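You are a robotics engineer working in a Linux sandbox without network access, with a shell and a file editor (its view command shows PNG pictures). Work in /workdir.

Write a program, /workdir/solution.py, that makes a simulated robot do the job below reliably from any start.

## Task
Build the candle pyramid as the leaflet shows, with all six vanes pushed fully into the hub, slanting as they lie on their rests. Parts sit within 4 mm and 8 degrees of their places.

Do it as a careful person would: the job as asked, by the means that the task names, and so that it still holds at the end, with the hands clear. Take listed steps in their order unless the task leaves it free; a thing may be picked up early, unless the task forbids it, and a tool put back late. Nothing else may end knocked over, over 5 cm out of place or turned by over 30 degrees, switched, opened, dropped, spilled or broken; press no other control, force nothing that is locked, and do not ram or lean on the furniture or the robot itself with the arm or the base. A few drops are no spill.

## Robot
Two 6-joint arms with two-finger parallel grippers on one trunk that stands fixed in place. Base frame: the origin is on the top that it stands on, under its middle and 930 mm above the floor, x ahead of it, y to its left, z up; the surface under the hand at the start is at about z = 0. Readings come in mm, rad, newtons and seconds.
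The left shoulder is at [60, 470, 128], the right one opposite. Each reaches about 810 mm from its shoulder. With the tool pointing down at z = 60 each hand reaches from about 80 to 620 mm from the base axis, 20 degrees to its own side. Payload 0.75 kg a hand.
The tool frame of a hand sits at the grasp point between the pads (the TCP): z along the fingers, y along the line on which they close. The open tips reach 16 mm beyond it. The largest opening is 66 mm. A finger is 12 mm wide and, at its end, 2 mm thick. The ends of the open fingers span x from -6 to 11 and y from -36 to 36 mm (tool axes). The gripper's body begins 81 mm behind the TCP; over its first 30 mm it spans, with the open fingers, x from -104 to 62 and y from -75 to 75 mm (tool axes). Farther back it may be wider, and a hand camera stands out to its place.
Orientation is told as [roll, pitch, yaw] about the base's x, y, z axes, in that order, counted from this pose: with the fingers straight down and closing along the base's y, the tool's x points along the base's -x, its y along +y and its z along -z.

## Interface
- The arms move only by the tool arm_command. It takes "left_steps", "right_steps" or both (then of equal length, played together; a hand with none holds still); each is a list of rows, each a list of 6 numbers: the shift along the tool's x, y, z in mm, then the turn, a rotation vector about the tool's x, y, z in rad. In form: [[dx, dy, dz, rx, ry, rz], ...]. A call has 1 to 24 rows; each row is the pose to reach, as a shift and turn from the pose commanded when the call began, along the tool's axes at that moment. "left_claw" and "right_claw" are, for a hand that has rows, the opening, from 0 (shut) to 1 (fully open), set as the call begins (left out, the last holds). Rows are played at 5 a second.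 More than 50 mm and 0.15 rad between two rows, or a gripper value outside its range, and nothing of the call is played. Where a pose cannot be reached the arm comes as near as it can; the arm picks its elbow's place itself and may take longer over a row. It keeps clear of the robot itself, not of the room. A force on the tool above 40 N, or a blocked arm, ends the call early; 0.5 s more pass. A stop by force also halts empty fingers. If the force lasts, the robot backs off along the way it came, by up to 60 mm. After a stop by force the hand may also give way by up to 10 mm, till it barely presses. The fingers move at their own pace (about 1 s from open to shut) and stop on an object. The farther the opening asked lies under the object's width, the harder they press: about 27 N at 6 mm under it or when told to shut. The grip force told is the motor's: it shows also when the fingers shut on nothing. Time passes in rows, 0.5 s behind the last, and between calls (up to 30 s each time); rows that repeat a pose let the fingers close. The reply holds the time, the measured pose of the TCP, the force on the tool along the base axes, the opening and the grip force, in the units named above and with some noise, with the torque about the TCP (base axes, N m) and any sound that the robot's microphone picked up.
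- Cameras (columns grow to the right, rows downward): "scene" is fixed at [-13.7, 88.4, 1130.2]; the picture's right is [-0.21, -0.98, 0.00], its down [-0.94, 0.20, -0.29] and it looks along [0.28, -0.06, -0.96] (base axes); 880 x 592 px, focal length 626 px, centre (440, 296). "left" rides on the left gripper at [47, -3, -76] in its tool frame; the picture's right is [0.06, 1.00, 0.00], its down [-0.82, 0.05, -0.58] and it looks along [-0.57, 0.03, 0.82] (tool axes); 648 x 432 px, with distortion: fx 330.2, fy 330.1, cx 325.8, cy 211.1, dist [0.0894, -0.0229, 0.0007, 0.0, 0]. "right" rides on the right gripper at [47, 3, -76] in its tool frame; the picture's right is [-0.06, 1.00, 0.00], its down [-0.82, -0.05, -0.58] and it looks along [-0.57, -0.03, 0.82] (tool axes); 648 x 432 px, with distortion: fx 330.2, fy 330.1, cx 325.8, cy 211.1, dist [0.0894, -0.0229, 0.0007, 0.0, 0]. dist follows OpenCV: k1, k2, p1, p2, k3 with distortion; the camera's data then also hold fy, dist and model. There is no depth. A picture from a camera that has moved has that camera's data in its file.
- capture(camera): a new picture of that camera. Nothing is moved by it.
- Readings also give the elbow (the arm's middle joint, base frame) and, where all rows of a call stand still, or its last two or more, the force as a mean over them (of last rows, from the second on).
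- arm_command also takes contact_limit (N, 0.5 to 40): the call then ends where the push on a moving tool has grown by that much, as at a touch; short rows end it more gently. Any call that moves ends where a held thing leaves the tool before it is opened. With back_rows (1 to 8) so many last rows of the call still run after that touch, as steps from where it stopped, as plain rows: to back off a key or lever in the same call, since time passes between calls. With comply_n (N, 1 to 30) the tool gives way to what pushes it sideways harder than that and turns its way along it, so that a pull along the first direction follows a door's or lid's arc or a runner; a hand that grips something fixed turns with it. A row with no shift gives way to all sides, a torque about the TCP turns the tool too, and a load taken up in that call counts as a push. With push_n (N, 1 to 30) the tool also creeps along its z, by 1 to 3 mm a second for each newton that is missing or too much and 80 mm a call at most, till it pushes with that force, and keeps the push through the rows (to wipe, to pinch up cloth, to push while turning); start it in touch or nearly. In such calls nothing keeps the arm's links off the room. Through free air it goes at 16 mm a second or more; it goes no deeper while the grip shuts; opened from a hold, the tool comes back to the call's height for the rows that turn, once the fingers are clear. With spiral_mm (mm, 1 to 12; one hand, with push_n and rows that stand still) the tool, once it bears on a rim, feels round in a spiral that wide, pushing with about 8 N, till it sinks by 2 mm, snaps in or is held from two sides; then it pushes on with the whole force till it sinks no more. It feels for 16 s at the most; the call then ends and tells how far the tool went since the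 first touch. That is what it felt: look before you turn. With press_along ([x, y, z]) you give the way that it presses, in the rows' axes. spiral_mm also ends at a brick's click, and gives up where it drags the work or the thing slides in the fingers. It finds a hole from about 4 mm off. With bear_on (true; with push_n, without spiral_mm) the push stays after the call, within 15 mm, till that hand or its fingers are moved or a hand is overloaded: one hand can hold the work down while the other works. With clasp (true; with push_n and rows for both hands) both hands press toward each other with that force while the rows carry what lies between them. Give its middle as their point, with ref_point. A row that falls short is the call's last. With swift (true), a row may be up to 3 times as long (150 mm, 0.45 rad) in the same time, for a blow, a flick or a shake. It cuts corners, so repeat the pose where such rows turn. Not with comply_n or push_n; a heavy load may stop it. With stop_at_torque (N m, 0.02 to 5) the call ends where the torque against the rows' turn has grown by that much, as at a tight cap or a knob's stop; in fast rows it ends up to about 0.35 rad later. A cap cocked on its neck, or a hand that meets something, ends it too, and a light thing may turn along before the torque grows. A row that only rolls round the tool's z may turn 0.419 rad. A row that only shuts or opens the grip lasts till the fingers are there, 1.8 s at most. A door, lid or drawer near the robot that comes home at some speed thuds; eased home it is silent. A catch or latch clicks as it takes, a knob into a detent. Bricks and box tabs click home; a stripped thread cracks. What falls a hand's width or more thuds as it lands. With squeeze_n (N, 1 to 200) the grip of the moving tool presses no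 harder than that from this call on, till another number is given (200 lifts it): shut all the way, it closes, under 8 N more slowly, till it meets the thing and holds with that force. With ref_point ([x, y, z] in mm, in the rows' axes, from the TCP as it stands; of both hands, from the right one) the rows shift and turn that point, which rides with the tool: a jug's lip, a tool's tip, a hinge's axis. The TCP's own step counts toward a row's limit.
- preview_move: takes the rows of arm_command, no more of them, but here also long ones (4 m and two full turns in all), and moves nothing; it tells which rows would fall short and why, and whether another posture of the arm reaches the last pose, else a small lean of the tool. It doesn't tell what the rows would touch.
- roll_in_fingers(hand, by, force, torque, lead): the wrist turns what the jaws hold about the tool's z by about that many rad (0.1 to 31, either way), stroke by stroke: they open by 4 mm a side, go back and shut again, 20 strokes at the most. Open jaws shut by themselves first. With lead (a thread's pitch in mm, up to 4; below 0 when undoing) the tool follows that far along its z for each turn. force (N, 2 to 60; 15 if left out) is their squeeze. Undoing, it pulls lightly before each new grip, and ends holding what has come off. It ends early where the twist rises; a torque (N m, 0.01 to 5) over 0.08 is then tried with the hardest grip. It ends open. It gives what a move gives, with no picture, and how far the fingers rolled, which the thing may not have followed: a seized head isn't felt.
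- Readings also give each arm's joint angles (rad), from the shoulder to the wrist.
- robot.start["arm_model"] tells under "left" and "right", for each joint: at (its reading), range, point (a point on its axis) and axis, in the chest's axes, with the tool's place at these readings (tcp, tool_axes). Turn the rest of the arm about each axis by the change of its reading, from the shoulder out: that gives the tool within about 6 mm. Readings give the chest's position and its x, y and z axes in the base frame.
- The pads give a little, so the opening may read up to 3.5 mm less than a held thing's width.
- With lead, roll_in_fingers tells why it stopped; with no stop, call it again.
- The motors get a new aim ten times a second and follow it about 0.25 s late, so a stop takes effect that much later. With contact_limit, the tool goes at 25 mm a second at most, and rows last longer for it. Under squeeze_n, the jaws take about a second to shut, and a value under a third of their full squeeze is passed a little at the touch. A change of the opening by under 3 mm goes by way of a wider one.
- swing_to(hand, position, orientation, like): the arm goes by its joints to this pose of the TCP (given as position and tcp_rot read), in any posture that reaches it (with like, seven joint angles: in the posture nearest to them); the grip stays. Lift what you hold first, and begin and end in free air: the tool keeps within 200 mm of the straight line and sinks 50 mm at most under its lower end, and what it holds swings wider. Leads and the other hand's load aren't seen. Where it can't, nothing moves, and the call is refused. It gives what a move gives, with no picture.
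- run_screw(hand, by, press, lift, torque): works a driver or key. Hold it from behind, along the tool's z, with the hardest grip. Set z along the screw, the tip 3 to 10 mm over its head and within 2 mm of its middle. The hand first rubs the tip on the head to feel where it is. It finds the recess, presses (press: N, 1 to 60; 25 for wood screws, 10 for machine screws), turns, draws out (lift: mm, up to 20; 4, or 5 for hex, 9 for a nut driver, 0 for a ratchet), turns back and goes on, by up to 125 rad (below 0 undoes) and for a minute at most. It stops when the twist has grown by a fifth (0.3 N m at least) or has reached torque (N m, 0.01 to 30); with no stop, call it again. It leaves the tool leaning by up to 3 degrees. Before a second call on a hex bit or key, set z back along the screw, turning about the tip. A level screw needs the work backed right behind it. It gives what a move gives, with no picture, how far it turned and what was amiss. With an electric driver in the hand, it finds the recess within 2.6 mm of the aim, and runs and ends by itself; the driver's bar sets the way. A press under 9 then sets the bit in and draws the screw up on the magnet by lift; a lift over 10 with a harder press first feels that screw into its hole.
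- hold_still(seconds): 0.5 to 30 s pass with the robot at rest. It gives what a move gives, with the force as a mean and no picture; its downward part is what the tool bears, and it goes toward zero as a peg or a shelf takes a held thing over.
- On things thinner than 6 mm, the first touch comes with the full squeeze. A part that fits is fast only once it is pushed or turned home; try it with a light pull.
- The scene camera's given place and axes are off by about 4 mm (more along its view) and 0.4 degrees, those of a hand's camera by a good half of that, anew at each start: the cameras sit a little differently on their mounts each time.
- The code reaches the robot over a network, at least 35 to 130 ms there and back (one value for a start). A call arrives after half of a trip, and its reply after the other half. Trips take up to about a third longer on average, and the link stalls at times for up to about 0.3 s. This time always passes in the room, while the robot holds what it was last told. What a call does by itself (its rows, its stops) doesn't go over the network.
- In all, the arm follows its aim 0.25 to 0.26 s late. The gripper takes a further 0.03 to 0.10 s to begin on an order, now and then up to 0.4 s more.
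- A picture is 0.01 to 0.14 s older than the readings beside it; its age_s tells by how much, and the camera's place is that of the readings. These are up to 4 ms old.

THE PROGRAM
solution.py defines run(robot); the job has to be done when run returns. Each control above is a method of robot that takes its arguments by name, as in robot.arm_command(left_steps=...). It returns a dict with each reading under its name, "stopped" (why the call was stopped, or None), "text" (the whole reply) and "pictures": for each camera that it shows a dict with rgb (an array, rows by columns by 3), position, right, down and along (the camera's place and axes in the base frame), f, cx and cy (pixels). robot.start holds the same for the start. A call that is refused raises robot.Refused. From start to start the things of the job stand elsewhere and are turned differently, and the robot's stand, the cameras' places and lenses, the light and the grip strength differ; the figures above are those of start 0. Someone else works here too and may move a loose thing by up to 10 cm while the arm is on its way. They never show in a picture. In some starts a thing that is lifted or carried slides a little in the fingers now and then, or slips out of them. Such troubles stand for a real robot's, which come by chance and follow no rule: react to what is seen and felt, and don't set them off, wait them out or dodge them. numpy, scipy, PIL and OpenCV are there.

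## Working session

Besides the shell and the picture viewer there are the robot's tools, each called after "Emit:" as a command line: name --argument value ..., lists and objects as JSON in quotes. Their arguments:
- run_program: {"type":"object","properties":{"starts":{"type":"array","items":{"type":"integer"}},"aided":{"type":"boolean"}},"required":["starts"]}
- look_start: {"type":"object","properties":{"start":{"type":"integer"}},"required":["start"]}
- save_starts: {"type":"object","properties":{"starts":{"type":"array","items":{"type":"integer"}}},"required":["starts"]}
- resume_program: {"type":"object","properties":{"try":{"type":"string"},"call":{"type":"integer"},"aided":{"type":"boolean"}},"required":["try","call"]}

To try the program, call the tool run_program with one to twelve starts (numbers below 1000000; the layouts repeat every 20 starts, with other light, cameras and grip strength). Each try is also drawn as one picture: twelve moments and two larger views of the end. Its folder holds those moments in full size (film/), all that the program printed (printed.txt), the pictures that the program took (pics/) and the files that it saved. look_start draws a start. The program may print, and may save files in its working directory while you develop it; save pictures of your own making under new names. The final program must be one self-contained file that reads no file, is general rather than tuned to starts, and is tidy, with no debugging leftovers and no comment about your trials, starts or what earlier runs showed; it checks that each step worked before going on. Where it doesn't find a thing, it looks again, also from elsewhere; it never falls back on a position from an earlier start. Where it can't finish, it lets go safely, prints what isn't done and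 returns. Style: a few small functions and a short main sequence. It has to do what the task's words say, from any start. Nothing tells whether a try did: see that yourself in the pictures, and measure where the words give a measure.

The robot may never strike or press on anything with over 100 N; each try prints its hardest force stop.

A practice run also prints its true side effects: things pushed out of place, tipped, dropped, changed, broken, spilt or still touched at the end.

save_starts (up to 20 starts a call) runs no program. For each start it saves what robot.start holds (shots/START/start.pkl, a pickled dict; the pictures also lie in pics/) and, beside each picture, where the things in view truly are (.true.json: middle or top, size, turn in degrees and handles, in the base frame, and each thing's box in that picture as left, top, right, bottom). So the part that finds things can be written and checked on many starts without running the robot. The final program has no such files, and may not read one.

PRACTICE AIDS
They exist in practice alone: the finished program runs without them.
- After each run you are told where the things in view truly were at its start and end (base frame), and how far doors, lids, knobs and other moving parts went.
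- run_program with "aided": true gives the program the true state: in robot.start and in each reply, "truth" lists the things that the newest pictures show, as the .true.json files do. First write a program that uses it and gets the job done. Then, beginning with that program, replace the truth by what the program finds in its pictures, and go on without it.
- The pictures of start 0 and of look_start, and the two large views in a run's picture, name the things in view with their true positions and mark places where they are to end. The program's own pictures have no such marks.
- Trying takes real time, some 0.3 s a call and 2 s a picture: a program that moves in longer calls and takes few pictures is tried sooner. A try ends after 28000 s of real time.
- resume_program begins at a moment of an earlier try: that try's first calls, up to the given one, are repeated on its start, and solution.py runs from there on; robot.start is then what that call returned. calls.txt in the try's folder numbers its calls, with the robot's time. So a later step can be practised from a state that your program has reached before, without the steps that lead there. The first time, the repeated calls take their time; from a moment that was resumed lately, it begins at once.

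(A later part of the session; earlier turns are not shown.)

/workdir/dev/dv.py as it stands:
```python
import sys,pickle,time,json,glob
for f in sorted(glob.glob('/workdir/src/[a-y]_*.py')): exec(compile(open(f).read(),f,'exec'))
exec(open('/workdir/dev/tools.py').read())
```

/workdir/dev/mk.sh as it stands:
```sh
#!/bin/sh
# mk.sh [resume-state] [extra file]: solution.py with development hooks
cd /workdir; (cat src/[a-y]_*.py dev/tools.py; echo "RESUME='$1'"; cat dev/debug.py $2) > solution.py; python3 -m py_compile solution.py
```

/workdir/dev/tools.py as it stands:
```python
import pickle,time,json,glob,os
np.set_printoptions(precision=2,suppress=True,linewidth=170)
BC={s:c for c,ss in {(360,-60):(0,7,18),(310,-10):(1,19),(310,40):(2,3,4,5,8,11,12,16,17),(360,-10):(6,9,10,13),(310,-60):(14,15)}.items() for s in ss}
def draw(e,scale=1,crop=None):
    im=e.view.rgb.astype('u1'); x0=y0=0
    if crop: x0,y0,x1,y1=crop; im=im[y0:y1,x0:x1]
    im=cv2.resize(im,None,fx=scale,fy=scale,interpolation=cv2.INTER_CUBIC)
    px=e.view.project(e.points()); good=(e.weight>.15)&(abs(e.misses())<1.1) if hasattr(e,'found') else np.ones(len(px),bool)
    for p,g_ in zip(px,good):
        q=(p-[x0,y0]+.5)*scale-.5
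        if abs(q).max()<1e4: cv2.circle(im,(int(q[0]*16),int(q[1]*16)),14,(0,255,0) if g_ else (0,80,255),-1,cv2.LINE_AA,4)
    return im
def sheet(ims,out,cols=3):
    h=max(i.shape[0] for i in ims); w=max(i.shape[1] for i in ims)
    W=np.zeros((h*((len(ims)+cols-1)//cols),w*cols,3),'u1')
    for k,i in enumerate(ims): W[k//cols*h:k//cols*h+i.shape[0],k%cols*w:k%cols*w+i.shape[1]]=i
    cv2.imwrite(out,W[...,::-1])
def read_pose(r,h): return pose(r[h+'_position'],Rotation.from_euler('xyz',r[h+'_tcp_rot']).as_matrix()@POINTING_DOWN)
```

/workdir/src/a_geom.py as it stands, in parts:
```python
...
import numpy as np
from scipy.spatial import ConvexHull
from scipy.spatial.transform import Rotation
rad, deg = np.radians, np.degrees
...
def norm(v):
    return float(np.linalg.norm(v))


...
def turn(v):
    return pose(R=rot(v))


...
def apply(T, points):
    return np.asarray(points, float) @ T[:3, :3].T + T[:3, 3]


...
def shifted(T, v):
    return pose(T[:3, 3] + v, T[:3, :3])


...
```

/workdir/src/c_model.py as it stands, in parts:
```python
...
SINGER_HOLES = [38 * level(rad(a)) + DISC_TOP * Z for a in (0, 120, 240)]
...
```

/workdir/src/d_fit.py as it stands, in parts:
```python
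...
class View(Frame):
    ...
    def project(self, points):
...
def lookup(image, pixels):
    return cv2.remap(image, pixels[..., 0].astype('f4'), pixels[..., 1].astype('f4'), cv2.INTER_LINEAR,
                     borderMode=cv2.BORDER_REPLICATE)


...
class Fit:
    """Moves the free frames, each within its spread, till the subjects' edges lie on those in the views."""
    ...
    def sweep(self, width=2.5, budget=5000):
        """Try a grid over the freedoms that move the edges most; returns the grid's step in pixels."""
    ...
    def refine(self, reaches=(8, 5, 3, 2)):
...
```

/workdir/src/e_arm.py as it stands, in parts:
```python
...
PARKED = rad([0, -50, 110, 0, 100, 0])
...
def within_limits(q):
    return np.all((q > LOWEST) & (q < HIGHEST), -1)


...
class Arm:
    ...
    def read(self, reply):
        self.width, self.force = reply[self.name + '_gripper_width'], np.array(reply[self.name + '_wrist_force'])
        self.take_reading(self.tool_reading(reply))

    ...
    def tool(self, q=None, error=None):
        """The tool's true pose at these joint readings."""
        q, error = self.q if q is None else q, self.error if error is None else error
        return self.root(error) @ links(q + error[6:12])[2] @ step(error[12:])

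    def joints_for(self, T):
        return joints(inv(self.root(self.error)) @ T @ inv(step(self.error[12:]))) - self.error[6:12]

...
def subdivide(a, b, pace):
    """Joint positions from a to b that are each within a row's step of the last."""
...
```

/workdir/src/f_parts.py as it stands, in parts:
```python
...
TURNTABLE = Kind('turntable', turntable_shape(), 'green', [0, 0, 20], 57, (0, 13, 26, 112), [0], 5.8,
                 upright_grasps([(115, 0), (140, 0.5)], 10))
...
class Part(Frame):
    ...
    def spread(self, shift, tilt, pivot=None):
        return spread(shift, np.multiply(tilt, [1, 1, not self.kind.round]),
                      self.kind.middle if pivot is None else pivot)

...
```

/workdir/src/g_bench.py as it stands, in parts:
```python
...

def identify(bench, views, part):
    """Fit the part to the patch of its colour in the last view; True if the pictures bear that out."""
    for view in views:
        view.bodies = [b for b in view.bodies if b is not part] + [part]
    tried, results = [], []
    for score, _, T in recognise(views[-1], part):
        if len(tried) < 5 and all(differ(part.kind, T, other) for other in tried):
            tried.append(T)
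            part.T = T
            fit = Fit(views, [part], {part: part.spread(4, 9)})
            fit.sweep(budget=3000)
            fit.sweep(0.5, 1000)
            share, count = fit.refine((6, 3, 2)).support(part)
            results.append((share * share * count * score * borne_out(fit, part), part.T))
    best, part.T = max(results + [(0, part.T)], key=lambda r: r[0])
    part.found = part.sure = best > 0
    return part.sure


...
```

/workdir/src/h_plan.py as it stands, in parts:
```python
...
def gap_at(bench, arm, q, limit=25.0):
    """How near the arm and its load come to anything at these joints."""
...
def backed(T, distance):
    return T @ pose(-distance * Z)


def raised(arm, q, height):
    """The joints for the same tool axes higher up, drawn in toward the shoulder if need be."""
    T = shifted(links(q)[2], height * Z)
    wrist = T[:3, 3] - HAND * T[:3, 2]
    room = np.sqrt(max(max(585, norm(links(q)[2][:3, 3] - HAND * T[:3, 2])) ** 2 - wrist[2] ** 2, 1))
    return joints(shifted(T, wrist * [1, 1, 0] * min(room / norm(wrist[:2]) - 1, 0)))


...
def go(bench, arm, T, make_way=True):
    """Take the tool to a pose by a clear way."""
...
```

```bash
cd /workdir && export OMP_NUM_THREADS=1 && python3 - <<'E'
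s=open('src/h_plan.py').read()
a=s.index('def raised('); b=s.index('def go(')
s=s[:a]+'''def exits(arm, q):
    """Joint positions above and behind the tool's pose at q, and with the arm drawn in."""
    T = arm.tool(q)
    poses = [shifted(backed(T, back), up * Z) for back in (0, 50, 110) for up in (0, 45, 100, 170, 250)]
    found = arm.joints_for(np.array(poses[1:]))
    drawn = [q + share * (np.r_[q[0], PARKED[1:3], q[3:]] - q) for share in (0.3, 0.6, 1)]
    return [*found[within_limits(found)], *drawn]


def route(bench, arm, goal):
    """Joint positions that lead to the goal joints high and clear of everything, or None."""
    nodes = np.array([arm.q, goal, *exits(arm, arm.q), *exits(arm, goal)])
    ends = np.array([arm.tool(q)[:3, 3] for q in nodes[:2]])
    gaps = np.array([gap_at(bench, arm, q) * 0.6 - 0.5 for q in nodes[:2]])

    def free(q):
        away = arm.tool(q)[:3, 3] - ends
        aside = np.linalg.norm(away[:, :2], axis=1)
        need = min(15, *(gaps + 0.08 * np.linalg.norm(away, axis=1)))
        high = ends[0, 2] + away[0, 2] > min(130, *(ends[:, 2] - 25 + 0.5 * aside))
        return high and gap_at(bench, arm, q, need + 1) > need

    @functools.cache
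    def passable(i, j):
        path = subdivide(nodes[i], nodes[j], 22.0)[::-1]
        return all(free(path[k]) for k in np.argsort(np.arange(len(path)) * 0.618034 % 1))

    costs = np.linalg.norm((nodes[:, None] - nodes) * [2, 2, 2, 1, 1, 0.5], axis=2) + 0.1
    while True:
        before = dijkstra(costs, indices=1, return_predecessors=True)[1]
        legs, i = [], 0
        while before[i] >= 0:
            legs.append((i, before[i]))
            i = before[i]
        blocked = next((leg for leg in legs if not passable(*leg)), None)
        if blocked is None:
            return [q for i, j in legs for q in subdivide(nodes[i], nodes[j], 42.0)] or None
        costs[blocked] = costs[blocked[::-1]] = np.inf


'''+s[b:]
open('src/h_plan.py','w').write(s)
s=open('src/a_geom.py').read()
s=s.replace('from scipy.spatial import ConvexHull','from scipy.sparse.csgraph import dijkstra\nfrom scipy.spatial import ConvexHull')
open('src/a_geom.py','w').write(s)
E
cat >> dev/debug.py <<'E'
_route=route
def route(bench,arm,goal):
    t=time.process_time(); r=_route(bench,arm,goal); t=time.process_time()-t
    if t>1.5: print('  route cpu%.1f'%t)
    if r is None:
        print('no route',arm.name,deg(arm.q),deg(goal),[gap_at(bench,arm,q,20) for q in (arm.q,goal)])
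    return r
E
dev/mk.sh; time timeout 550 python3 -u dev/fake.py 16 2>&1 | cut -c1-200 | tail -n +28 | grep -v -e settle -e pushed -e seen:
```

```text
 identify singer True [  90.1 -293.1   12.7] tilt0.8 yaw0.0 cpu0.5
 grasp singer [  90.1 -293.1   12.7] tilt0.8 yaw0.0 az150 lean46 dn cost 1.9 cpu1.4
 look19 c61 t74 r 0.3mm 0.03d marks 0.98/557 | singer 0.97/369 d0.9,0.7 [  89.7 -292.9   12. ] tilt0.2 yaw-0.0 cpu0.6
  gripped 17.5
 look20 c71 t86 r 0.1mm 0.05d l 0.0mm 0.04d marks 0.99/582 | singer 0.96/327 d0.3,0.1 [27.3 26.9 58.1] tilt0.2 yaw-14.5 cpu1.0
 look21 c74 t88 r 0.0mm 0.01d l 0.0mm 0.01d marks 0.99/572 | singer 0.97/322 d0.1,0.3 [27.  27.3 47.3] tilt0.3 yaw-14.5 cpu0.9
 look22 c77 t90 r 0.0mm 0.00d l 0.0mm 0.00d marks 0.98/487 | singer 0.95/225 d0.2,0.2 [26.  27.8 30.3] tilt0.2 yaw-14.4 cpu0.9
 look23 c83 t95 r 0.0mm 0.01d l 0.0mm 0.01d marks 0.98/597 | singer 0.95/284 d0.1,0.1 [26.  27.7 30.2] tilt0.3 yaw-14.4 cpu0.9
 look24 c84 t95 l 0.0mm 0.00d marks 0.98/369 | turntable 1.00/479 d0.1,0.0 [ 0.4  0.3 19.9] tilt0.0 yaw45.5 cpu0.5
== state before singer call 84 t95
 look25 c86 t98 r 0.2mm 0.03d marks 0.97/347 cpu0.4
 identify singer True [  89.5 -212.2   12.8] tilt0.9 yaw0.0 cpu0.5
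 grasp singer [  89.5 -212.2   12.8] tilt0.9 yaw0.0 az-76 lean34 dn cost 0.5 cpu0.8
 look26 c89 t106 r 0.5mm 0.10d marks 0.97/534 | singer 0.97/374 d0.9,1.0 [  89.2 -212.    12. ] tilt0.1 yaw-0.0 cpu0.6
  gripped 17.5
 look27 c99 t119 r 0.1mm 0.03d l 0.0mm 0.03d marks 0.98/747 | singer 0.92/329 d0.1,0.1 [-36.5   9.6  58.3] tilt0.1 yaw90.5 cpu1.0
 look28 c102 t120 r 0.0mm 0.02d l 0.0mm 0.01d marks 0.99/747 | singer 0.92/326 d0.1,0.0 [-36.1   9.7  47.2] tilt0.0 yaw90.4 cpu0.9
 look29 c105 t123 r 0.0mm 0.01d l 0.0mm 0.01d marks 0.97/663 | singer 0.92/265 d0.4,0.3 [-35.8   9.8  30.2] tilt0.3 yaw90.5 cpu0.9
 look30 c111 t128 r 0.0mm 0.02d l 0.0mm 0.00d marks 0.98/746 | singer 0.98/322 d0.1,0.1 [-35.8   9.7  30. ] tilt0.4 yaw90.5 cpu0.9
 look31 c112 t128 l 0.0mm 0.00d marks 0.97/492 | turntable 1.00/513 d0.1,0.3 [ 0.4  0.2 20. ] tilt0.0 yaw45.8 cpu0.5
== state before singer call 112 t128
 look32 c114 t132 r 0.1mm 0.03d marks 0.99/89 cpu0.3
 identify singer True [ -81.3 -404.     0.1] tilt0.5 yaw-0.0 cpu0.5
 grasp singer [ -81.3 -404.     0.1] tilt0.5 yaw-0.0 az166 lean35 dn cost 0.9 cpu0.4
 look33 c117 t141 r 0.0mm 0.02d marks 0.99/181 | singer 0.97/381 d0.2,0.3 [ -81.2 -404.1   -0. ] tilt0.2 yaw-0.0 cpu0.5
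  gripped 17.5
 look34 c127 t154 r 0.1mm 0.03d l 0.1mm 0.03d marks 0.98/669 | singer 0.95/312 d0.0,0.2 [ 10.8 -36.4  58.4] tilt0.2 yaw-59.2 cpu1.0
 look35 c130 t156 r 0.0mm 0.00d l 0.0mm 0.01d marks 0.98/655 | singer 0.95/320 d0.0,0.1 [ 10.1 -36.   47.4] tilt0.1 yaw-59.1 cpu0.9
 look36 c133 t158 r 0.0mm 0.01d l 0.0mm 0.01d marks 0.99/602 | singer 0.95/259 d0.0,0.1 [ 10.4 -36.2  30.3] tilt0.2 yaw-59.2 cpu0.9
 look37 c139 t163 r 0.0mm 0.01d l 0.0mm 0.00d marks 0.98/704 | singer 0.96/287 d0.5,0.6 [ 10.3 -35.7  30.2] tilt0.5 yaw-59.2 cpu0.9
== state before pillar call 139 t163
 grasp pillar [-90. 345.  15.] tilt0.0 yaw0.0 az-165 lean25 dn cost 1.7 cpu1.3
 look38 c141 t166 l 0.2mm 0.03d marks 1.00/154 | pillar 0.95/115 d0.4,0.3 [-90.2 345.4  14.9] tilt0.3 yaw0.0 cpu0.3
  gripped 18.5
 look39 c151 t182 l 0.3mm 0.02d r 0.2mm 0.02d marks 0.98/559 | pillar 0.98/202 d0.7,0.3 [ 60.7 -59.6  46.7] tilt0.4 yaw90.0 cpu0.9
 look40 c155 t184 l 0.0mm 0.03d r 0.0mm 0.01d marks 0.99/567 | pillar 0.98/211 d0.1,0.1 [ 60.7 -59.7  35.8] tilt0.0 yaw90.1 cpu0.8
 look41 c158 t187 l 0.0mm 0.01d r 0.0mm 0.01d marks 0.99/581 | pillar 0.99/214 d0.2,0.1 [ 61.  -59.7  17.1] tilt0.1 yaw90.1 cpu0.9
 look42 c164 t192 l 0.1mm 0.03d r 0.0mm 0.00d marks 1.00/640 | pillar 0.99/182 d0.1,0.0 [ 61.  -59.6  17.2] tilt0.2 yaw90.1 cpu0.8
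== state before pillar call 164 t192
 grasp pillar [-30. 345.  15.] tilt0.0 yaw0.0 az-90 lean25 dn cost 1.0 cpu1.0
 look43 c166 t196 l 0.1mm 0.01d marks 0.98/346 | pillar 0.99/153 d0.6,0.3 [-29.9 345.5  14.8] tilt0.3 yaw-0.0 cpu0.5
  gripped 18.5
 look44 c176 t208 l 0.0mm 0.02d r 0.2mm 0.02d marks 0.99/653 | pillar 0.97/323 d0.6,0.4 [60.2 59.8 47.3] tilt0.4 yaw0.0 cpu1.0
 look45 c179 t210 l 0.0mm 0.02d r 0.0mm 0.01d marks 0.99/624 | pillar 0.97/336 d0.1,0.1 [60.3 60.1 36. ] tilt0.1 yaw0.0 cpu0.9
 look46 c182 t212 l 0.0mm 0.01d r 0.0mm 0.01d marks 0.98/547 | pillar 0.98/322 d0.2,0.0 [60.4 60.1 17. ] tilt0.0 yaw0.0 cpu1.0
 look47 c188 t217 l 0.0mm 0.03d r 0.0mm 0.01d marks 0.98/742 | pillar 0.97/338 d0.1,0.0 [60.3 60.1 17.1] tilt0.0 yaw0.0 cpu0.9
== state before pillar call 188 t217
 grasp pillar [ 30. 345.  15.] tilt0.0 yaw0.0 az75 lean35 dn cost 0.7 cpu0.6
 look48 c191 t224 l 0.1mm 0.05d marks 1.00/100 | pillar 0.97/228 d0.9,0.4 [ 29.6 344.2  15. ] tilt0.4 yaw-0.0 cpu0.4
  gripped 18.5
 look49 c201 t239 l 0.1mm 0.04d r 0.2mm 0.03d marks 0.99/459 | pillar 0.89/323 d1.5,0.6 [-58.9 -60.9  47.1] tilt0.6 yaw-105.0 cpu1.0
 look50 c204 t240 l 0.1mm 0.01d r 0.1mm 0.01d marks 0.99/430 | pillar 0.91/341 d0.8,0.5 [-61.3 -60.   35.9] tilt0.5 yaw-105.1 cpu0.9
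 look51 c207 t241 l 0.1mm 0.02d r 0.0mm 0.01d marks 0.99/433 | pillar 0.91/347 d0.3,0.2 [-59.5 -59.9  35.1] tilt0.2 yaw-105.0 cpu0.9
 look52 c210 t244 l 0.0mm 0.01d r 0.0mm 0.00d marks 0.99/418 | pillar 0.92/323 d0.1,0.1 [-60.3 -60.3  17.1] tilt0.1 yaw-105.0 cpu1.0
 look53 c216 t249 l 0.1mm 0.02d r 0.0mm 0.00d marks 0.98/474 | pillar 0.98/369 d0.2,0.1 [-60.3 -60.4  16.9] tilt0.1 yaw-105.0 cpu0.9
== state before pillar call 216 t249
 grasp pillar [ 90. 345.  15.] tilt0.0 yaw0.0 az15 lean25 dn cost 0.6 cpu0.8
 look54 c218 t253 l 0.1mm 0.02d marks 1.00/96 | pillar 0.98/180 d0.2,0.1 [ 90.  344.9  14.8] tilt0.1 yaw-0.0 cpu0.4
  gripped 18.5
 look55 c228 t267 l 0.0mm 0.02d r 0.1mm 0.02d marks 0.99/759 | pillar 0.98/424 d0.3,0.2 [-60.   60.2  47.3] tilt0.2 yaw-90.0 cpu1.0
 look56 c231 t269 l 0.0mm 0.02d r 0.0mm 0.01d marks 0.99/793 | pillar 0.97/416 d0.0,0.0 [-60.1  60.2  36. ] tilt0.0 yaw-90.0 cpu0.9
 look57 c234 t271 l 0.0mm 0.02d r 0.0mm 0.01d marks 0.99/816 | pillar 0.98/368 d0.1,0.1 [-60.2  60.1  17. ] tilt0.1 yaw-90.0 cpu1.0
 look58 c240 t276 l 0.0mm 0.01d r 0.0mm 0.00d marks 0.99/802 | pillar 0.99/435 d0.1,0.0 [-60.2  60.   17. ] tilt0.1 yaw-90.0 cpu0.9
real	1m4.250s
user	1m3.147s
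sys	0m1.108s
```

```bash
cd /workdir && export OMP_NUM_THREADS=1 && python3 - <<'E'
def sub(f,a,b):
    s=open(f).read(); assert a in s,(f,a); open(f,'w').write(s.replace(a,b))
sub('src/g_bench.py','''            fit.sweep(0.5, 1000)
            share''','''            fit.sweep(0.5, 1000)
            if part.kind is TURNTABLE:
                fit.refine((6, 3))
                turn_to_holes(views[-1], part)
                fit = Fit(views, [part], {part: part.spread(2, 4)})
            share''')
sub('src/g_bench.py','''def identify(''','''def turn_to_holes(view, turntable):
    """Turn the turntable about its shaft till its holes lie on the dark spots in the view."""
    poses = [turntable.T @ turn(rad(a) * Z) for a in range(-60, 60, 2)]
    pixels = view.project(np.array([apply(T, SINGER_HOLES) for T in poses]))
    green = lookup(cv2.GaussianBlur(view.log[..., 1], (0, 0), 1.5), pixels)
    turntable.T = poses[np.argmin(np.sum(green - np.median(green, 0), 1))]


def identify(''')
E
dev/mk.sh
```

```text
(no output)
```

Emit:
run_program --starts '[16,17]'

```text
start 16: the program crashed; ended at 278 s after 206 calls; force stops 0; side effects: pyramid pillar0 is still touched; picture: runs/009_start16/film.png
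truly, at the start (base frame, mm): green turntable middle [121.0, 88.0, 79.0], turned -8.0 degrees; carol singer middle [400.0, -253.0, 42.0], turned 32.0 degrees; carol singer middle [399.0, -172.0, 42.0], turned 118.0 degrees; carol singer middle [229.0, -364.0, 30.0], turned -30.0 degrees; turned pillar middle [220.0, 385.0, 81.0], turned -90.0 degrees; turned pillar middle [280.0, 385.0, 81.0], turned -90.0 degrees; turned pillar middle [340.0, 385.0, 81.0], turned -90.0 degrees; turned pillar middle [400.0, 385.0, 81.0], turned -90.0 degrees; roof cross middle [422.0, 255.0, 18.0], turned -45.0 degrees; vane hub middle [385.0, -384.0, 20.0], turned 160.0 degrees; pyramid vane middle [209.0, -145.0, 30.0], turned -91.0 degrees; pyramid vane middle [209.0, -277.0, 30.0], turned -91.0 degrees; pyramid vane middle [279.0, -145.0, 30.0], turned -91.0 degrees; pyramid vane middle [279.0, -277.0, 30.0], turned -91.0 degrees; pyramid vane middle [349.0, -145.0, 30.0], turned -91.0 degrees; pyramid vane middle [349.0, -277.0, 30.0], turned -91.0 degrees
truly, at the end (base frame, mm): green turntable middle [310.0, 40.0, 103.0], turned 60.0 degrees; carol singer middle [329.0, 73.0, 69.0], turned 27.0 degrees; carol singer middle [272.0, 40.0, 69.0], turned 180.0 degrees; carol singer middle [336.0, -26.0, 51.0], turned 97.0 degrees; turned pillar middle [368.0, -22.0, 113.0], turned 0.0 degrees; turned pillar middle [280.0, 385.0, 81.0], turned -90.0 degrees; turned pillar middle [340.0, 385.0, 81.0], turned -90.0 degrees; turned pillar middle [400.0, 385.0, 81.0], turned -90.0 degrees; roof cross middle [422.0, 255.0, 18.0], turned -45.0 degrees; pyramid vane middle [209.0, -145.0, 30.0], turned -91.0 degrees; pyramid vane middle [209.0, -277.0, 30.0], turned -91.0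 degrees; pyramid vane middle [279.0, -145.0, 30.0], turned -91.0 degrees; pyramid vane middle [279.0, -277.0, 30.0], turned -91.0 degrees; pyramid vane middle [349.0, -145.0, 30.0], turned -91.0 degrees; pyramid vane middle [349.0, -277.0, 30.0], turned -91.0 degrees; pyramid base middle [310.0, 40.0, 27.0], turned -90.0 degrees
 so far: 2']
  ! call 193 arm_command None ["left joints allow a turn about the tool's z of: [2.618, -3.316]", 'stops so far: 2']
  ! call 194 arm_command None ["left joints allow a turn about the tool's z of: [2.618, -3.316]", 'stops so far: 2']
 look42 c196 t270 l 0.4mm 0.16d r 2.0mm 0.27d marks 0.87/497 | pillar 0.44/87 d1.3,0.4 [ 56.6 -60.4  47.1] tilt0.2 yaw89.6 cpu0.5
the pillar was not seen in the fingers
  ! call 197 arm_command None ["right joints allow a turn about the tool's z of: [1.745, -4.363]", 'stops so far: 2']
  ! call 198 arm_command None ["left joints allow a turn about the tool's z of: [2.618, -3.316]", 'stops so far: 2']
  ! call 199 arm_command None ["left joints allow a turn about the tool's z of: [2.618, -3.316]", 'stops so far: 2']
 look43 c201 t274 l 0.3mm 0.15d r 0.9mm 0.05d marks 0.87/492 | pillar 0.47/100 d2.5,1.3 [ 58.8 -57.5  47.5] tilt1.5 yaw90.3 cpu0.5
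the pillar was not seen in the fingers
  ! call 202 arm_command None ["right joints allow a turn about the tool's z of: [1.745, -4.363]", 'stops so far: 2']
  ! call 203 arm_command None ["left joints allow a turn about the tool's z of: [2.618, -3.316]", 'stops so far: 2']
  ! call 204 arm_command None ["left joints allow a turn about the tool's z of: [2.618, -3.316]", 'stops so far: 2']
 look44 c206 t278 l 0.6mm 0.17d r 1.3mm 0.09d marks 0.88/498 | pillar 0.44/87 d2.1,1.1 [ 59.  -63.1  48.1] tilt1.1 yaw89.7 cpu0.5
the pillar was not seen in the fingers
Traceback (most recent call last):
  File "solution.py", line 1573, in run
    if not RESUME: return _run(robot)
                          ~~~~^^^^^^^
  File "solution.py", line 1483, in run
    build(bench)
    ~~~~~^^^^^^^
  File "solution.py", line 1477, in build
    fit_part(bench, bench.left, pillar, Place(turned_about(pose(hole + 21 * Z), 24), PILLAR_PEG))
    ~~~~~~~~^^^^^^^^^^^^^^^^^^^^^^^^^^^^^^^^^^^^^^^^^^^^^^^^^^^^^^^^^^^^^^^^^^^^^^^^^^^^^^^^^^^^^
  File "solution.py", line 1568, in fit_part
    save_state(bench,'before '+[x for x in a if isinstance(x,Part)][0].kind.name); return _fp(bench,*a,**k)
                                                                                          ~~~^^^^^^^^^^^^^^
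  File "solution.py", line 1467, in fit_part
    raise Failed('gave up')
<run_path>.Failed: gave up

start 17: the program crashed; ended at 276 s after 206 calls; force stops 0; side effects: pyramid pillar0 is still touched; picture: runs/009_start17/film.png
truly, at the start (base frame, mm): green turntable middle [240.0, 245.0, 94.0], turned -90.0 degrees; carol singer middle [442.0, -8.0, 42.0], turned -49.0 degrees; carol singer middle [260.0, -384.0, 30.0], turned -173.0 degrees; carol singer middle [402.0, -212.0, 42.0], turned 157.0 degrees; turned pillar middle [220.0, 385.0, 81.0], turned -90.0 degrees; turned pillar middle [280.0, 385.0, 81.0], turned -90.0 degrees; turned pillar middle [340.0, 385.0, 81.0], turned -90.0 degrees; turned pillar middle [400.0, 385.0, 81.0], turned -90.0 degrees; roof cross middle [422.0, 255.0, 18.0], turned -45.0 degrees; vane hub middle [133.0, -205.0, 20.0], turned -20.0 degrees; pyramid vane middle [209.0, -145.0, 30.0], turned -91.0 degrees; pyramid vane middle [209.0, -277.0, 30.0], turned -91.0 degrees; pyramid vane middle [279.0, -145.0, 30.0], turned -91.0 degrees; pyramid vane middle [279.0, -277.0, 30.0], turned -91.0 degrees; pyramid vane middle [349.0, -145.0, 30.0], turned -91.0 degrees; pyramid vane middle [349.0, -277.0, 30.0], turned -91.0 degrees
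truly, at the end (base frame, mm): green turntable middle [333.0, 25.0, 112.0], turned -54.0 degrees; carol singer middle [455.0, -39.0, 22.0], turned 152.0 degrees; carol singer middle [188.0, -71.0, 22.0], turned 56.0 degrees; carol singer middle [379.0, 172.0, 22.0], turned -72.0 degrees; turned pillar middle [372.0, -20.0, 116.0], turned 0.0 degrees; turned pillar middle [280.0, 385.0, 81.0], turned -90.0 degrees; turned pillar middle [340.0, 385.0, 81.0], turned -90.0 degrees; turned pillar middle [400.0, 385.0, 81.0], turned -90.0 degrees; roof cross middle [422.0, 255.0, 18.0], turned -45.0 degrees; vane hub middle [133.0, -205.0, 20.0], turned -20.0 degrees; pyramid vane middle [209.0, -145.0, 30.0], turned -91.0 degrees; pyramid vane middle [209.0, -277.0, 30.0], turned -91.0 degrees; pyramid vane middle [279.0, -145.0, 30.0], turned -91.0 degrees; pyramid vane middle [279.0, -277.0, 30.0], turned -91.0 degrees; pyramid vane middle [349.0, -145.0, 30.0], turned -91.0 degrees; pyramid vane middle [349.0, -277.0, 30.0], turned -91.0 degrees
3.316]", 'stops so far: 1']
  ! call 194 arm_command None ["left joints allow a turn about the tool's z of: [2.618, -3.316]", 'stops so far: 1']
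  settle [-1.24  1.38 -3.92] -> [ 1.61 -2.99  2.46] 4 calls; trim [-0.05 -0.05  0.37  0.16 -0.15 -0.24]
 look43 c196 t268 l 0.8mm 0.13d r 0.4mm 0.07d marks 0.89/466 | pillar 0.46/96 d0.2,0.1 [ 62.4 -63.5  38.2] tilt0.8 yaw89.8 cpu0.5
the pillar was not seen in the fingers
  ! call 197 arm_command None ["right joints allow a turn about the tool's z of: [1.92, -4.014]", 'stops so far: 1']
  ! call 198 arm_command None ["left joints allow a turn about the tool's z of: [2.618, -3.316]", 'stops so far: 1']
  ! call 199 arm_command None ["left joints allow a turn about the tool's z of: [2.618, -3.316]", 'stops so far: 1']
 look44 c201 t272 l 0.5mm 0.07d r 1.4mm 0.20d marks 0.89/465 | pillar 0.48/96 d0.1,0.0 [ 62.  -59.5  50.2] tilt0.1 yaw90.1 cpu0.5
the pillar was not seen in the fingers
  ! call 202 arm_command None ["right joints allow a turn about the tool's z of: [1.745, -4.363]", 'stops so far: 1']
  ! call 203 arm_command None ["left joints allow a turn about the tool's z of: [2.618, -3.316]", 'stops so far: 1']
  ! call 204 arm_command None ["left joints allow a turn about the tool's z of: [2.618, -3.316]", 'stops so far: 1']
 look45 c206 t276 l 0.7mm 0.04d r 1.8mm 0.23d marks 0.88/469 | pillar 0.44/89 d1.2,0.7 [ 61.3 -59.   49.6] tilt0.6 yaw90.1 cpu0.5
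the pillar was not seen in the fingers
Traceback (most recent call last):
  File "solution.py", line 1573, in run
    if not RESUME: return _run(robot)
                          ~~~~^^^^^^^
  File "solution.py", line 1483, in run
    build(bench)
    ~~~~~^^^^^^^
  File "solution.py", line 1477, in build
    fit_part(bench, bench.left, pillar, Place(turned_about(pose(hole + 21 * Z), 24), PILLAR_PEG))
    ~~~~~~~~^^^^^^^^^^^^^^^^^^^^^^^^^^^^^^^^^^^^^^^^^^^^^^^^^^^^^^^^^^^^^^^^^^^^^^^^^^^^^^^^^^^^^
  File "solution.py", line 1568, in fit_part
    save_state(bench,'before '+[x for x in a if isinstance(x,Part)][0].kind.name); return _fp(bench,*a,**k)
                                                                                          ~~~^^^^^^^^^^^^^^
  File "solution.py", line 1467, in fit_part
    raise Failed('gave up')
<run_path>.Failed: gave up
```

```bash
cd /workdir; grep -v '  ! call' runs/009_start16/printed.txt | cut -c1-200 | head -90; grep '  ! call' runs/009_start16/printed.txt | grep -v 'None \["[a-z]* joints allow[^"]*"\(, .stops so far: ..\)\?\]' | cut -c1-250 | head -20
```

```text
 look1 c10 t12 l 12.0mm 3.91d marks 0.83/357 cpu0.3
 look2 c12 t14 l 1.2mm 0.12d marks 0.89/310 cpu0.2
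 look3 c14 t17 l 0.7mm 0.18d marks 0.85/426 cpu0.2
 look4 c16 t19 l 0.1mm 0.24d marks 0.86/327 cpu0.2
 look5 c18 t22 l 0.9mm 0.12d marks 0.75/266 cpu0.2
 look6 c22 t27 r 8.0mm 2.98d marks 0.79/386 cpu0.3
 look7 c24 t30 r 1.8mm 0.12d marks 0.87/364 cpu0.2
 look8 c26 t32 r 1.7mm 0.23d marks 0.95/453 cpu0.2
 look9 c28 t35 r 2.5mm 0.40d marks 0.75/339 cpu0.2
 look10 c30 t38 r 1.0mm 0.09d marks 0.76/319 cpu0.2
== state before turntable call 31 t41
the left arm was stopped on its way
 look11 c35 t48 l 1.7mm 0.19d marks 0.75/174 cpu0.1
 identify turntable True [-188.8   48.3    1. ] tilt0.7 yaw-7.7 cpu1.0
 grasp turntable [-188.8   48.3    1. ] tilt0.7 yaw-7.7 az-158 lean24 dn cost 0.3 cpu0.9
 look12 c37 t51 l 1.6mm 0.34d marks 0.67/173 | turntable 0.79/672 d0.3,0.3 [-188.9   48.1    0.7] tilt0.4 yaw-7.6 cpu0.4
  settle [ 0.16 -0.34  0.14] -> [ 0.16 -0.34  0.14] 0 calls; trim [ 0.02 -0.22  0.01  0.32 -0.03 -0.08]
  gripped 4.8
 look13 c47 t67 l 0.4mm 0.24d r 2.8mm 0.13d marks 0.88/606 | turntable 0.77/706 d1.0,0.5 [-0.9  0.3 48.9] tilt0.4 yaw44.6 cpu0.7
  settle [-0.81  0.28 -2.95] -> [ 0.53 -0.42 -0.4 ] 2 calls; trim [-0.02  0.1   0.13  0.2  -0.14  0.22]
 look14 c52 t70 l 0.6mm 0.20d r 0.4mm 0.05d marks 0.88/613 | turntable 0.77/714 d0.1,0.0 [ 1.  -0.9 40. ] tilt0.4 yaw45.4 cpu0.6
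  settle [ 0.33 -0.1  -0.12] -> [ 0.33 -0.1  -0.12] 0 calls; trim [-0.02  0.1   0.13  0.2  -0.14  0.22]
 look15 c55 t72 l 0.3mm 0.15d r 0.1mm 0.02d marks 0.89/619 | turntable 0.79/735 d0.1,0.1 [ 0.3 -0.4 40.1] tilt0.3 yaw45.4 cpu0.6
   pushed: left 0.5 [ 3.5 -3.3  8.9] 4.8
 look16 c58 t76 l 0.4mm 0.22d r 0.4mm 0.05d marks 0.89/693 | turntable 0.80/732 d3.6,2.0 [ 0.3  0.1 24.7] tilt1.1 yaw45.5 cpu0.7
   seen: left 0.7 [ 0.24 -0.14  0.67  0.01 -0.01  0.01]
 look17 c64 t82 l 0.6mm 0.27d r 0.3mm 0.05d marks 0.86/657 | turntable 0.83/768 d0.9,1.3 [ 0.2 -0.2 24.5] tilt0.1 yaw45.8 cpu0.6
 look18 c65 t82 l 0.3mm 0.04d marks 0.83/285 | turntable 0.96/314 d0.3,0.4 [ 0.2 -0.5 24.4] tilt0.5 yaw45.8 cpu0.3
== state before singer call 65 t82
 look19 c67 t86 r 1.8mm 0.30d marks 0.65/156 cpu0.2
 identify singer True [  91.2 -293.4   14.7] tilt0.5 yaw0.0 cpu0.5
 grasp singer [  91.2 -293.4   14.7] tilt0.5 yaw0.0 az150 lean45 dn cost 1.8 cpu1.6
 look20 c69 t91 r 2.5mm 0.31d marks 0.74/385 | singer 0.81/303 d2.5,0.8 [  90.6 -293.2   12.3] tilt0.3 yaw0.0 cpu0.4
  settle [ 1.15 -0.96  1.55] -> [-0.32 -0.37 -0.25] 1 calls; trim [ 0.25 -0.21 -0.32 -0.67  0.14 -0.  ]
  gripped 18.7
 look21 c80 t105 r 1.2mm 0.15d l 0.7mm 0.37d marks 0.90/537 | singer 0.60/203 d1.5,0.5 [21.2 22.5 53.1] tilt1.3 yaw-13.8 cpu0.6
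  settle [-3.97 -3.33 -5.41] -> [ 0.75  0.06 -0.53] 2 calls; trim [ 0.28 -0.55  1.14 -0.53 -0.05 -0.33]
 look22 c85 t108 r 1.5mm 0.22d l 0.3mm 0.01d marks 0.88/510 | singer 0.59/204 d0.1,0.3 [26.8 28.1 52. ] tilt0.7 yaw-14.2 cpu0.5
  settle [ 1.15 -1.01 -0.7 ] -> [-0.45  0.28 -0.82] 4 calls; trim [ 0.21 -0.67  1.22 -0.61 -0.35 -0.47]
 look23 c92 t113 r 1.5mm 0.22d l 0.3mm 0.03d marks 0.88/517 | singer 0.59/205 d0.1,0.2 [25.5 28.  52. ] tilt0.4 yaw-14.0 cpu0.5
   pushed: left 5.7 [ 7.8  5.8 11.3] 18.7
   wiggled: left -0.2 [-10.6 -12.6   0.3] 18.7
   pushed: left -1.7 [-11.4 -12.    3.3] 18.7
 look24 c97 t123 r 1.8mm 0.23d l 0.6mm 0.07d marks 0.82/419 | singer 0.57/156 d0.4,0.7 [25.  29.9 38.2] tilt1.2 yaw-13.9 cpu0.5
   seen: left -0.8 [-2.38  2.74 -0.8   0.01  0.01  0.  ]
 look25 c103 t128 r 1.6mm 0.30d l 0.3mm 0.05d marks 0.89/552 | singer 0.80/286 d1.9,1.4 [24.8 28.9 39.2] tilt0.2 yaw-13.8 cpu0.5
 look26 c104 t128 l 0.0mm 0.01d marks 0.88/332 | turntable 0.66/286 d0.2,4.1 [ 0.1 -0.4 24.2] tilt0.0 yaw49.9 cpu0.3
== state before singer call 104 t128
 look27 c106 t133 r 1.9mm 0.32d marks 0.87/265 cpu0.2
 identify singer True [  88.6 -212.3   10.9] tilt0.5 yaw0.0 cpu0.5
 grasp singer [  88.6 -212.3   10.9] tilt0.5 yaw0.0 az-15 lean35 dn cost 0.5 cpu0.8
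 look28 c109 t142 r 1.0mm 0.19d marks 0.91/429 | singer 0.83/315 d1.3,0.4 [  89.  -212.    12.1] tilt0.1 yaw-0.0 cpu0.4
  settle [ 0.28  2.62 -0.16] -> [ 0.01  0.12 -1.35] 1 calls; trim [ 0.24 -0.29  0.45 -0.29 -0.25  0.13]
  gripped 18.6
 look29 c120 t155 r 0.6mm 0.08d l 0.8mm 0.22d marks 0.89/518 | singer 0.63/224 d0.8,0.7 [-38.3   5.   58.6] tilt1.0 yaw49.8 cpu0.5
  settle [-3.31 -0.89 -3.08] -> [ 0.57  0.24 -0.39] 3 calls; trim [ 0.49 -0.2   0.92 -0.29 -0.26  0.24]
 look30 c126 t159 r 0.7mm 0.09d l 0.5mm 0.02d marks 0.89/499 | singer 0.62/220 d0.0,0.1 [-36.5   6.9  51.6] tilt0.2 yaw49.7 cpu0.5
   pushed: left 7.1 [-0.3  0.7 10.3] 18.6
   wiggled: left 7.3 [-2.6 -6.9  3.2] 18.6
   pushed: left 6.8 [-1.3  0.  11. ] 18.6
   wiggled: left 3.5 [-1.2  0.9  0.6] 18.6
   pushed: left 0.2 [-1.5 -2.2  6.3] 18.6
 look31 c133 t176 r 0.6mm 0.05d l 0.9mm 0.02d marks 0.89/478 | singer 0.56/187 d0.5,1.4 [-37.1   7.4  38.8] tilt1.1 yaw49.9 cpu0.5
   seen: left 0.2 [0.95 0.53 0.23 0.01 0.02 0.  ]
 look32 c139 t181 r 0.9mm 0.07d l 0.3mm 0.02d marks 0.90/638 | singer 0.84/304 d1.2,0.6 [-36.9   7.6  39.2] tilt0.5 yaw49.8 cpu0.5
 look33 c140 t181 l 0.1mm 0.01d marks 0.85/357 | turntable 0.55/214 d0.5,2.5 [ 0.4 -0.1 24.3] tilt0.3 yaw47.3 cpu0.2
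== state before singer call 140 t181
 look34 c142 t188 r 1.2mm 0.18d marks 0.31/37 cpu0.1
 identify singer True [ -81.1 -404.2    0.1] tilt0.2 yaw-0.0 cpu0.6
 grasp singer [ -81.1 -404.2    0.1] tilt0.2 yaw-0.0 az150 lean35 dn cost 1.0 cpu0.4
 look35 c145 t197 r 2.5mm 0.27d marks 0.43/91 | singer 0.89/341 d0.3,0.3 [ -81.1 -404.4    0. ] tilt0.1 yaw0.0 cpu0.3
  settle [ 2.42 -1.5   1.18] -> [0.61 0.07 0.38] 1 calls; trim [ 0.13 -0.55 -0.05 -0.75 -0.02  0.09]
  gripped 18.6
 look36 c156 t214 r 1.0mm 0.22d l 1.4mm 0.12d marks 0.94/632 | singer 0.62/221 d1.5,0.2 [  9.2 -39.2  57.8] tilt1.1 yaw-57.3 cpu0.6
  settle [-1.41 -2.34 -4.94] -> [-1.27  0.11  0.95] 4 calls; trim [ 0.14 -0.06  0.16 -0.39 -0.12 -0.1 ]
 look37 c163 t219 r 1.5mm 0.23d l 1.0mm 0.13d marks 0.93/608 | singer 0.64/229 d0.1,0.1 [ 10.3 -34.9  53.4] tilt0.3 yaw-57.4 cpu0.5
  settle [-1.9  -0.92 -0.64] -> [ 0.28 -0.84 -2.19] 4 calls; trim [ 0.09 -0.08  0.36 -0.33  0.06 -0.14]
 look38 c170 t223 r 1.3mm 0.18d l 0.6mm 0.07d marks 0.94/582 | singer 0.62/225 d0.1,0.3 [ 11.8 -35.9  50. ] tilt0.6 yaw-57.7 cpu0.4
   pushed: left 6.7 [-1.1 -1.5 10.5] 18.6
   wiggled: left 6.6 [-5.2 -7.2  1.2] 18.6
   pushed: left 6.5 [-5.7 -5.9  9.8] 18.6
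   wiggled: left 6.6 [-7.2 -8.1  5.2] 18.6
   pushed: left 6.5 [-3.1 -6.4 10.4] 18.6
 look39 c177 t241 r 1.2mm 0.18d l 1.3mm 0.16d marks 0.93/567 | singer 0.53/184 d1.2,1.9 [ 14.9 -34.4  46.2] tilt1.3 yaw-58.0 cpu0.5
   seen: left 7.3 [ 0.11  3.78  7.31  0.   -0.02 -0.01]
 look40 c183 t246 r 1.4mm 0.15d l 0.2mm 0.03d marks 0.89/695 | singer 0.20/66 d4.6,0.9 [ 17.  -32.6  42. ] tilt0.7 yaw-58.0 cpu0.5
== state before pillar call 183 t246
 grasp pillar [-90. 345.  15.] tilt0.0 yaw0.0 az-165 lean25 dn cost 1.7 cpu1.4
 look41 c186 t254 l 1.0mm 0.21d marks 0.78/128 | pillar 0.84/104 d0.9,0.1 [-90.7 344.4  15.2] tilt0.1 yaw-0.0 cpu0.2
  settle [ 0.74 -0.07 -0.03] -> [ 0.74 -0.07 -0.03] 0 calls; trim [ 0.24  0.2  -0.14  0.17 -0.16  0.25]
  ! call 2 arm_command stopped in row 12 (left hand): the arm was blocked; the commanded pose is now the measured one ["left joints allow a turn about the tool's z of: [4.014, -2.094]", 'the left forearm leant on something, up to 23 N', 'stops so far
  ! call 3 swing_to None ['stops so far: 1']
  ! call 8 swing_to None ['stops so far: 1']
  ! call 19 arm_command None ["left joints allow a turn about the tool's z of: [2.967, -2.967]", 'the left forearm leant on something, up to 12 N', 'stops so far: 1']
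  ! call 32 arm_command stopped in row 4 (left hand): the arm was blocked; the commanded pose is now the measured one ["left joints allow a turn about the tool's z of: [2.967, -3.142]", 'the left forearm leant on something, up to 30 N', 'stops so far
  ! call 33 swing_to None ['stops so far: 2']
```

View /workdir/runs/009_start16/film.png

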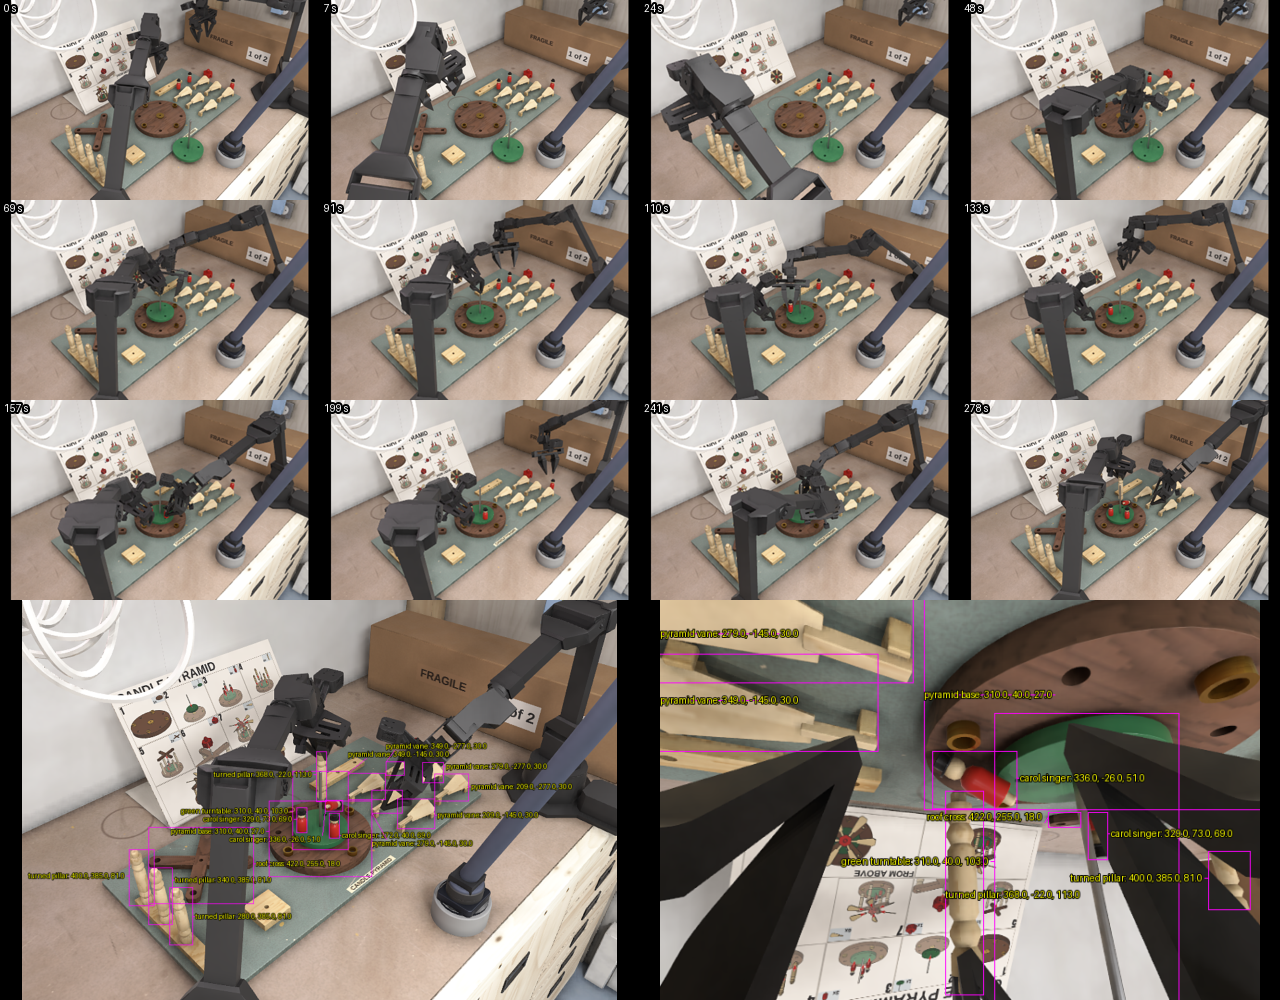

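```bash
cd /workdir && export OMP_NUM_THREADS=1 && cat > /tmp/x2.py <<'E'
exec(open('/workdir/dev/dv.py').read())
ims=[]
for s in (0,1,2,6,14,16):
    st=pickle.load(open(f'shots/{s}/start.pkl','rb')); p=st['pictures']['scene']; print(s,np.array(p['position'])-np.r_[BC[s],0],p['along'],p['right'])
    ims.append(np.array(p['rgb'])[:, :440])
sheet(ims,'/tmp/a.png',3)
E
python3 /tmp/x2.py; ls runs/009_start16/film | head -20; grep -n "leant" runs/009_start1*/printed.txt | cut -c1-60; grep -l "leant" runs/*/printed.txt runs/*/calls.txt; head -8 runs/009_start16/calls.txt | cut -c1-200
```

```text
0 [-373.7  148.4 1130.2] [ 0.28 -0.06 -0.96] [-0.21 -0.98  0.  ]
1 [-334.8 -328.4 1102.9] [ 0.27  0.29 -0.92] [ 0.74 -0.68  0.  ]
2 [-357.4 -127.8 1161.7] [ 0.2   0.09 -0.97] [ 0.42 -0.91  0.  ]
6 [-529.8  556.9  875.1] [ 0.49 -0.52 -0.69] [-0.73 -0.69  0.  ]
14 [-453.5 -110.7 1102.2] [ 0.42  0.06 -0.91] [ 0.14 -0.99  0.  ]
16 [-597.7  608.6  768.3] [ 0.56 -0.56 -0.6 ] [-0.71 -0.71  0.  ]
00_0s.png
01_7s.png
02_24s.png
03_48s.png
04_69s.png
05_91s.png
06_110s.png
07_133s.png
08_157s.png
09_199s.png
10_241s.png
11_278s.png
runs/009_start16/printed.txt:1:  ! call 2 arm_command stoppe
runs/009_start16/printed.txt:15:  ! call 19 arm_command None
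runs/009_start16/printed.txt:28:  ! call 32 arm_command stop
runs/009_start17/printed.txt:13:  ! call 18 arm_command None
runs/009_start17/printed.txt:72:  ! call 67 arm_command stop
runs/009_start16/printed.txt
runs/009_start17/printed.txt
1 0.8 s swing_to
2 3.6 s arm_command
3 4.4 s swing_to
4 6.8 s arm_command
5 6.8 s capture
6 7.2 s capture
7 8.5 s capture
8 9.6 s swing_to
```

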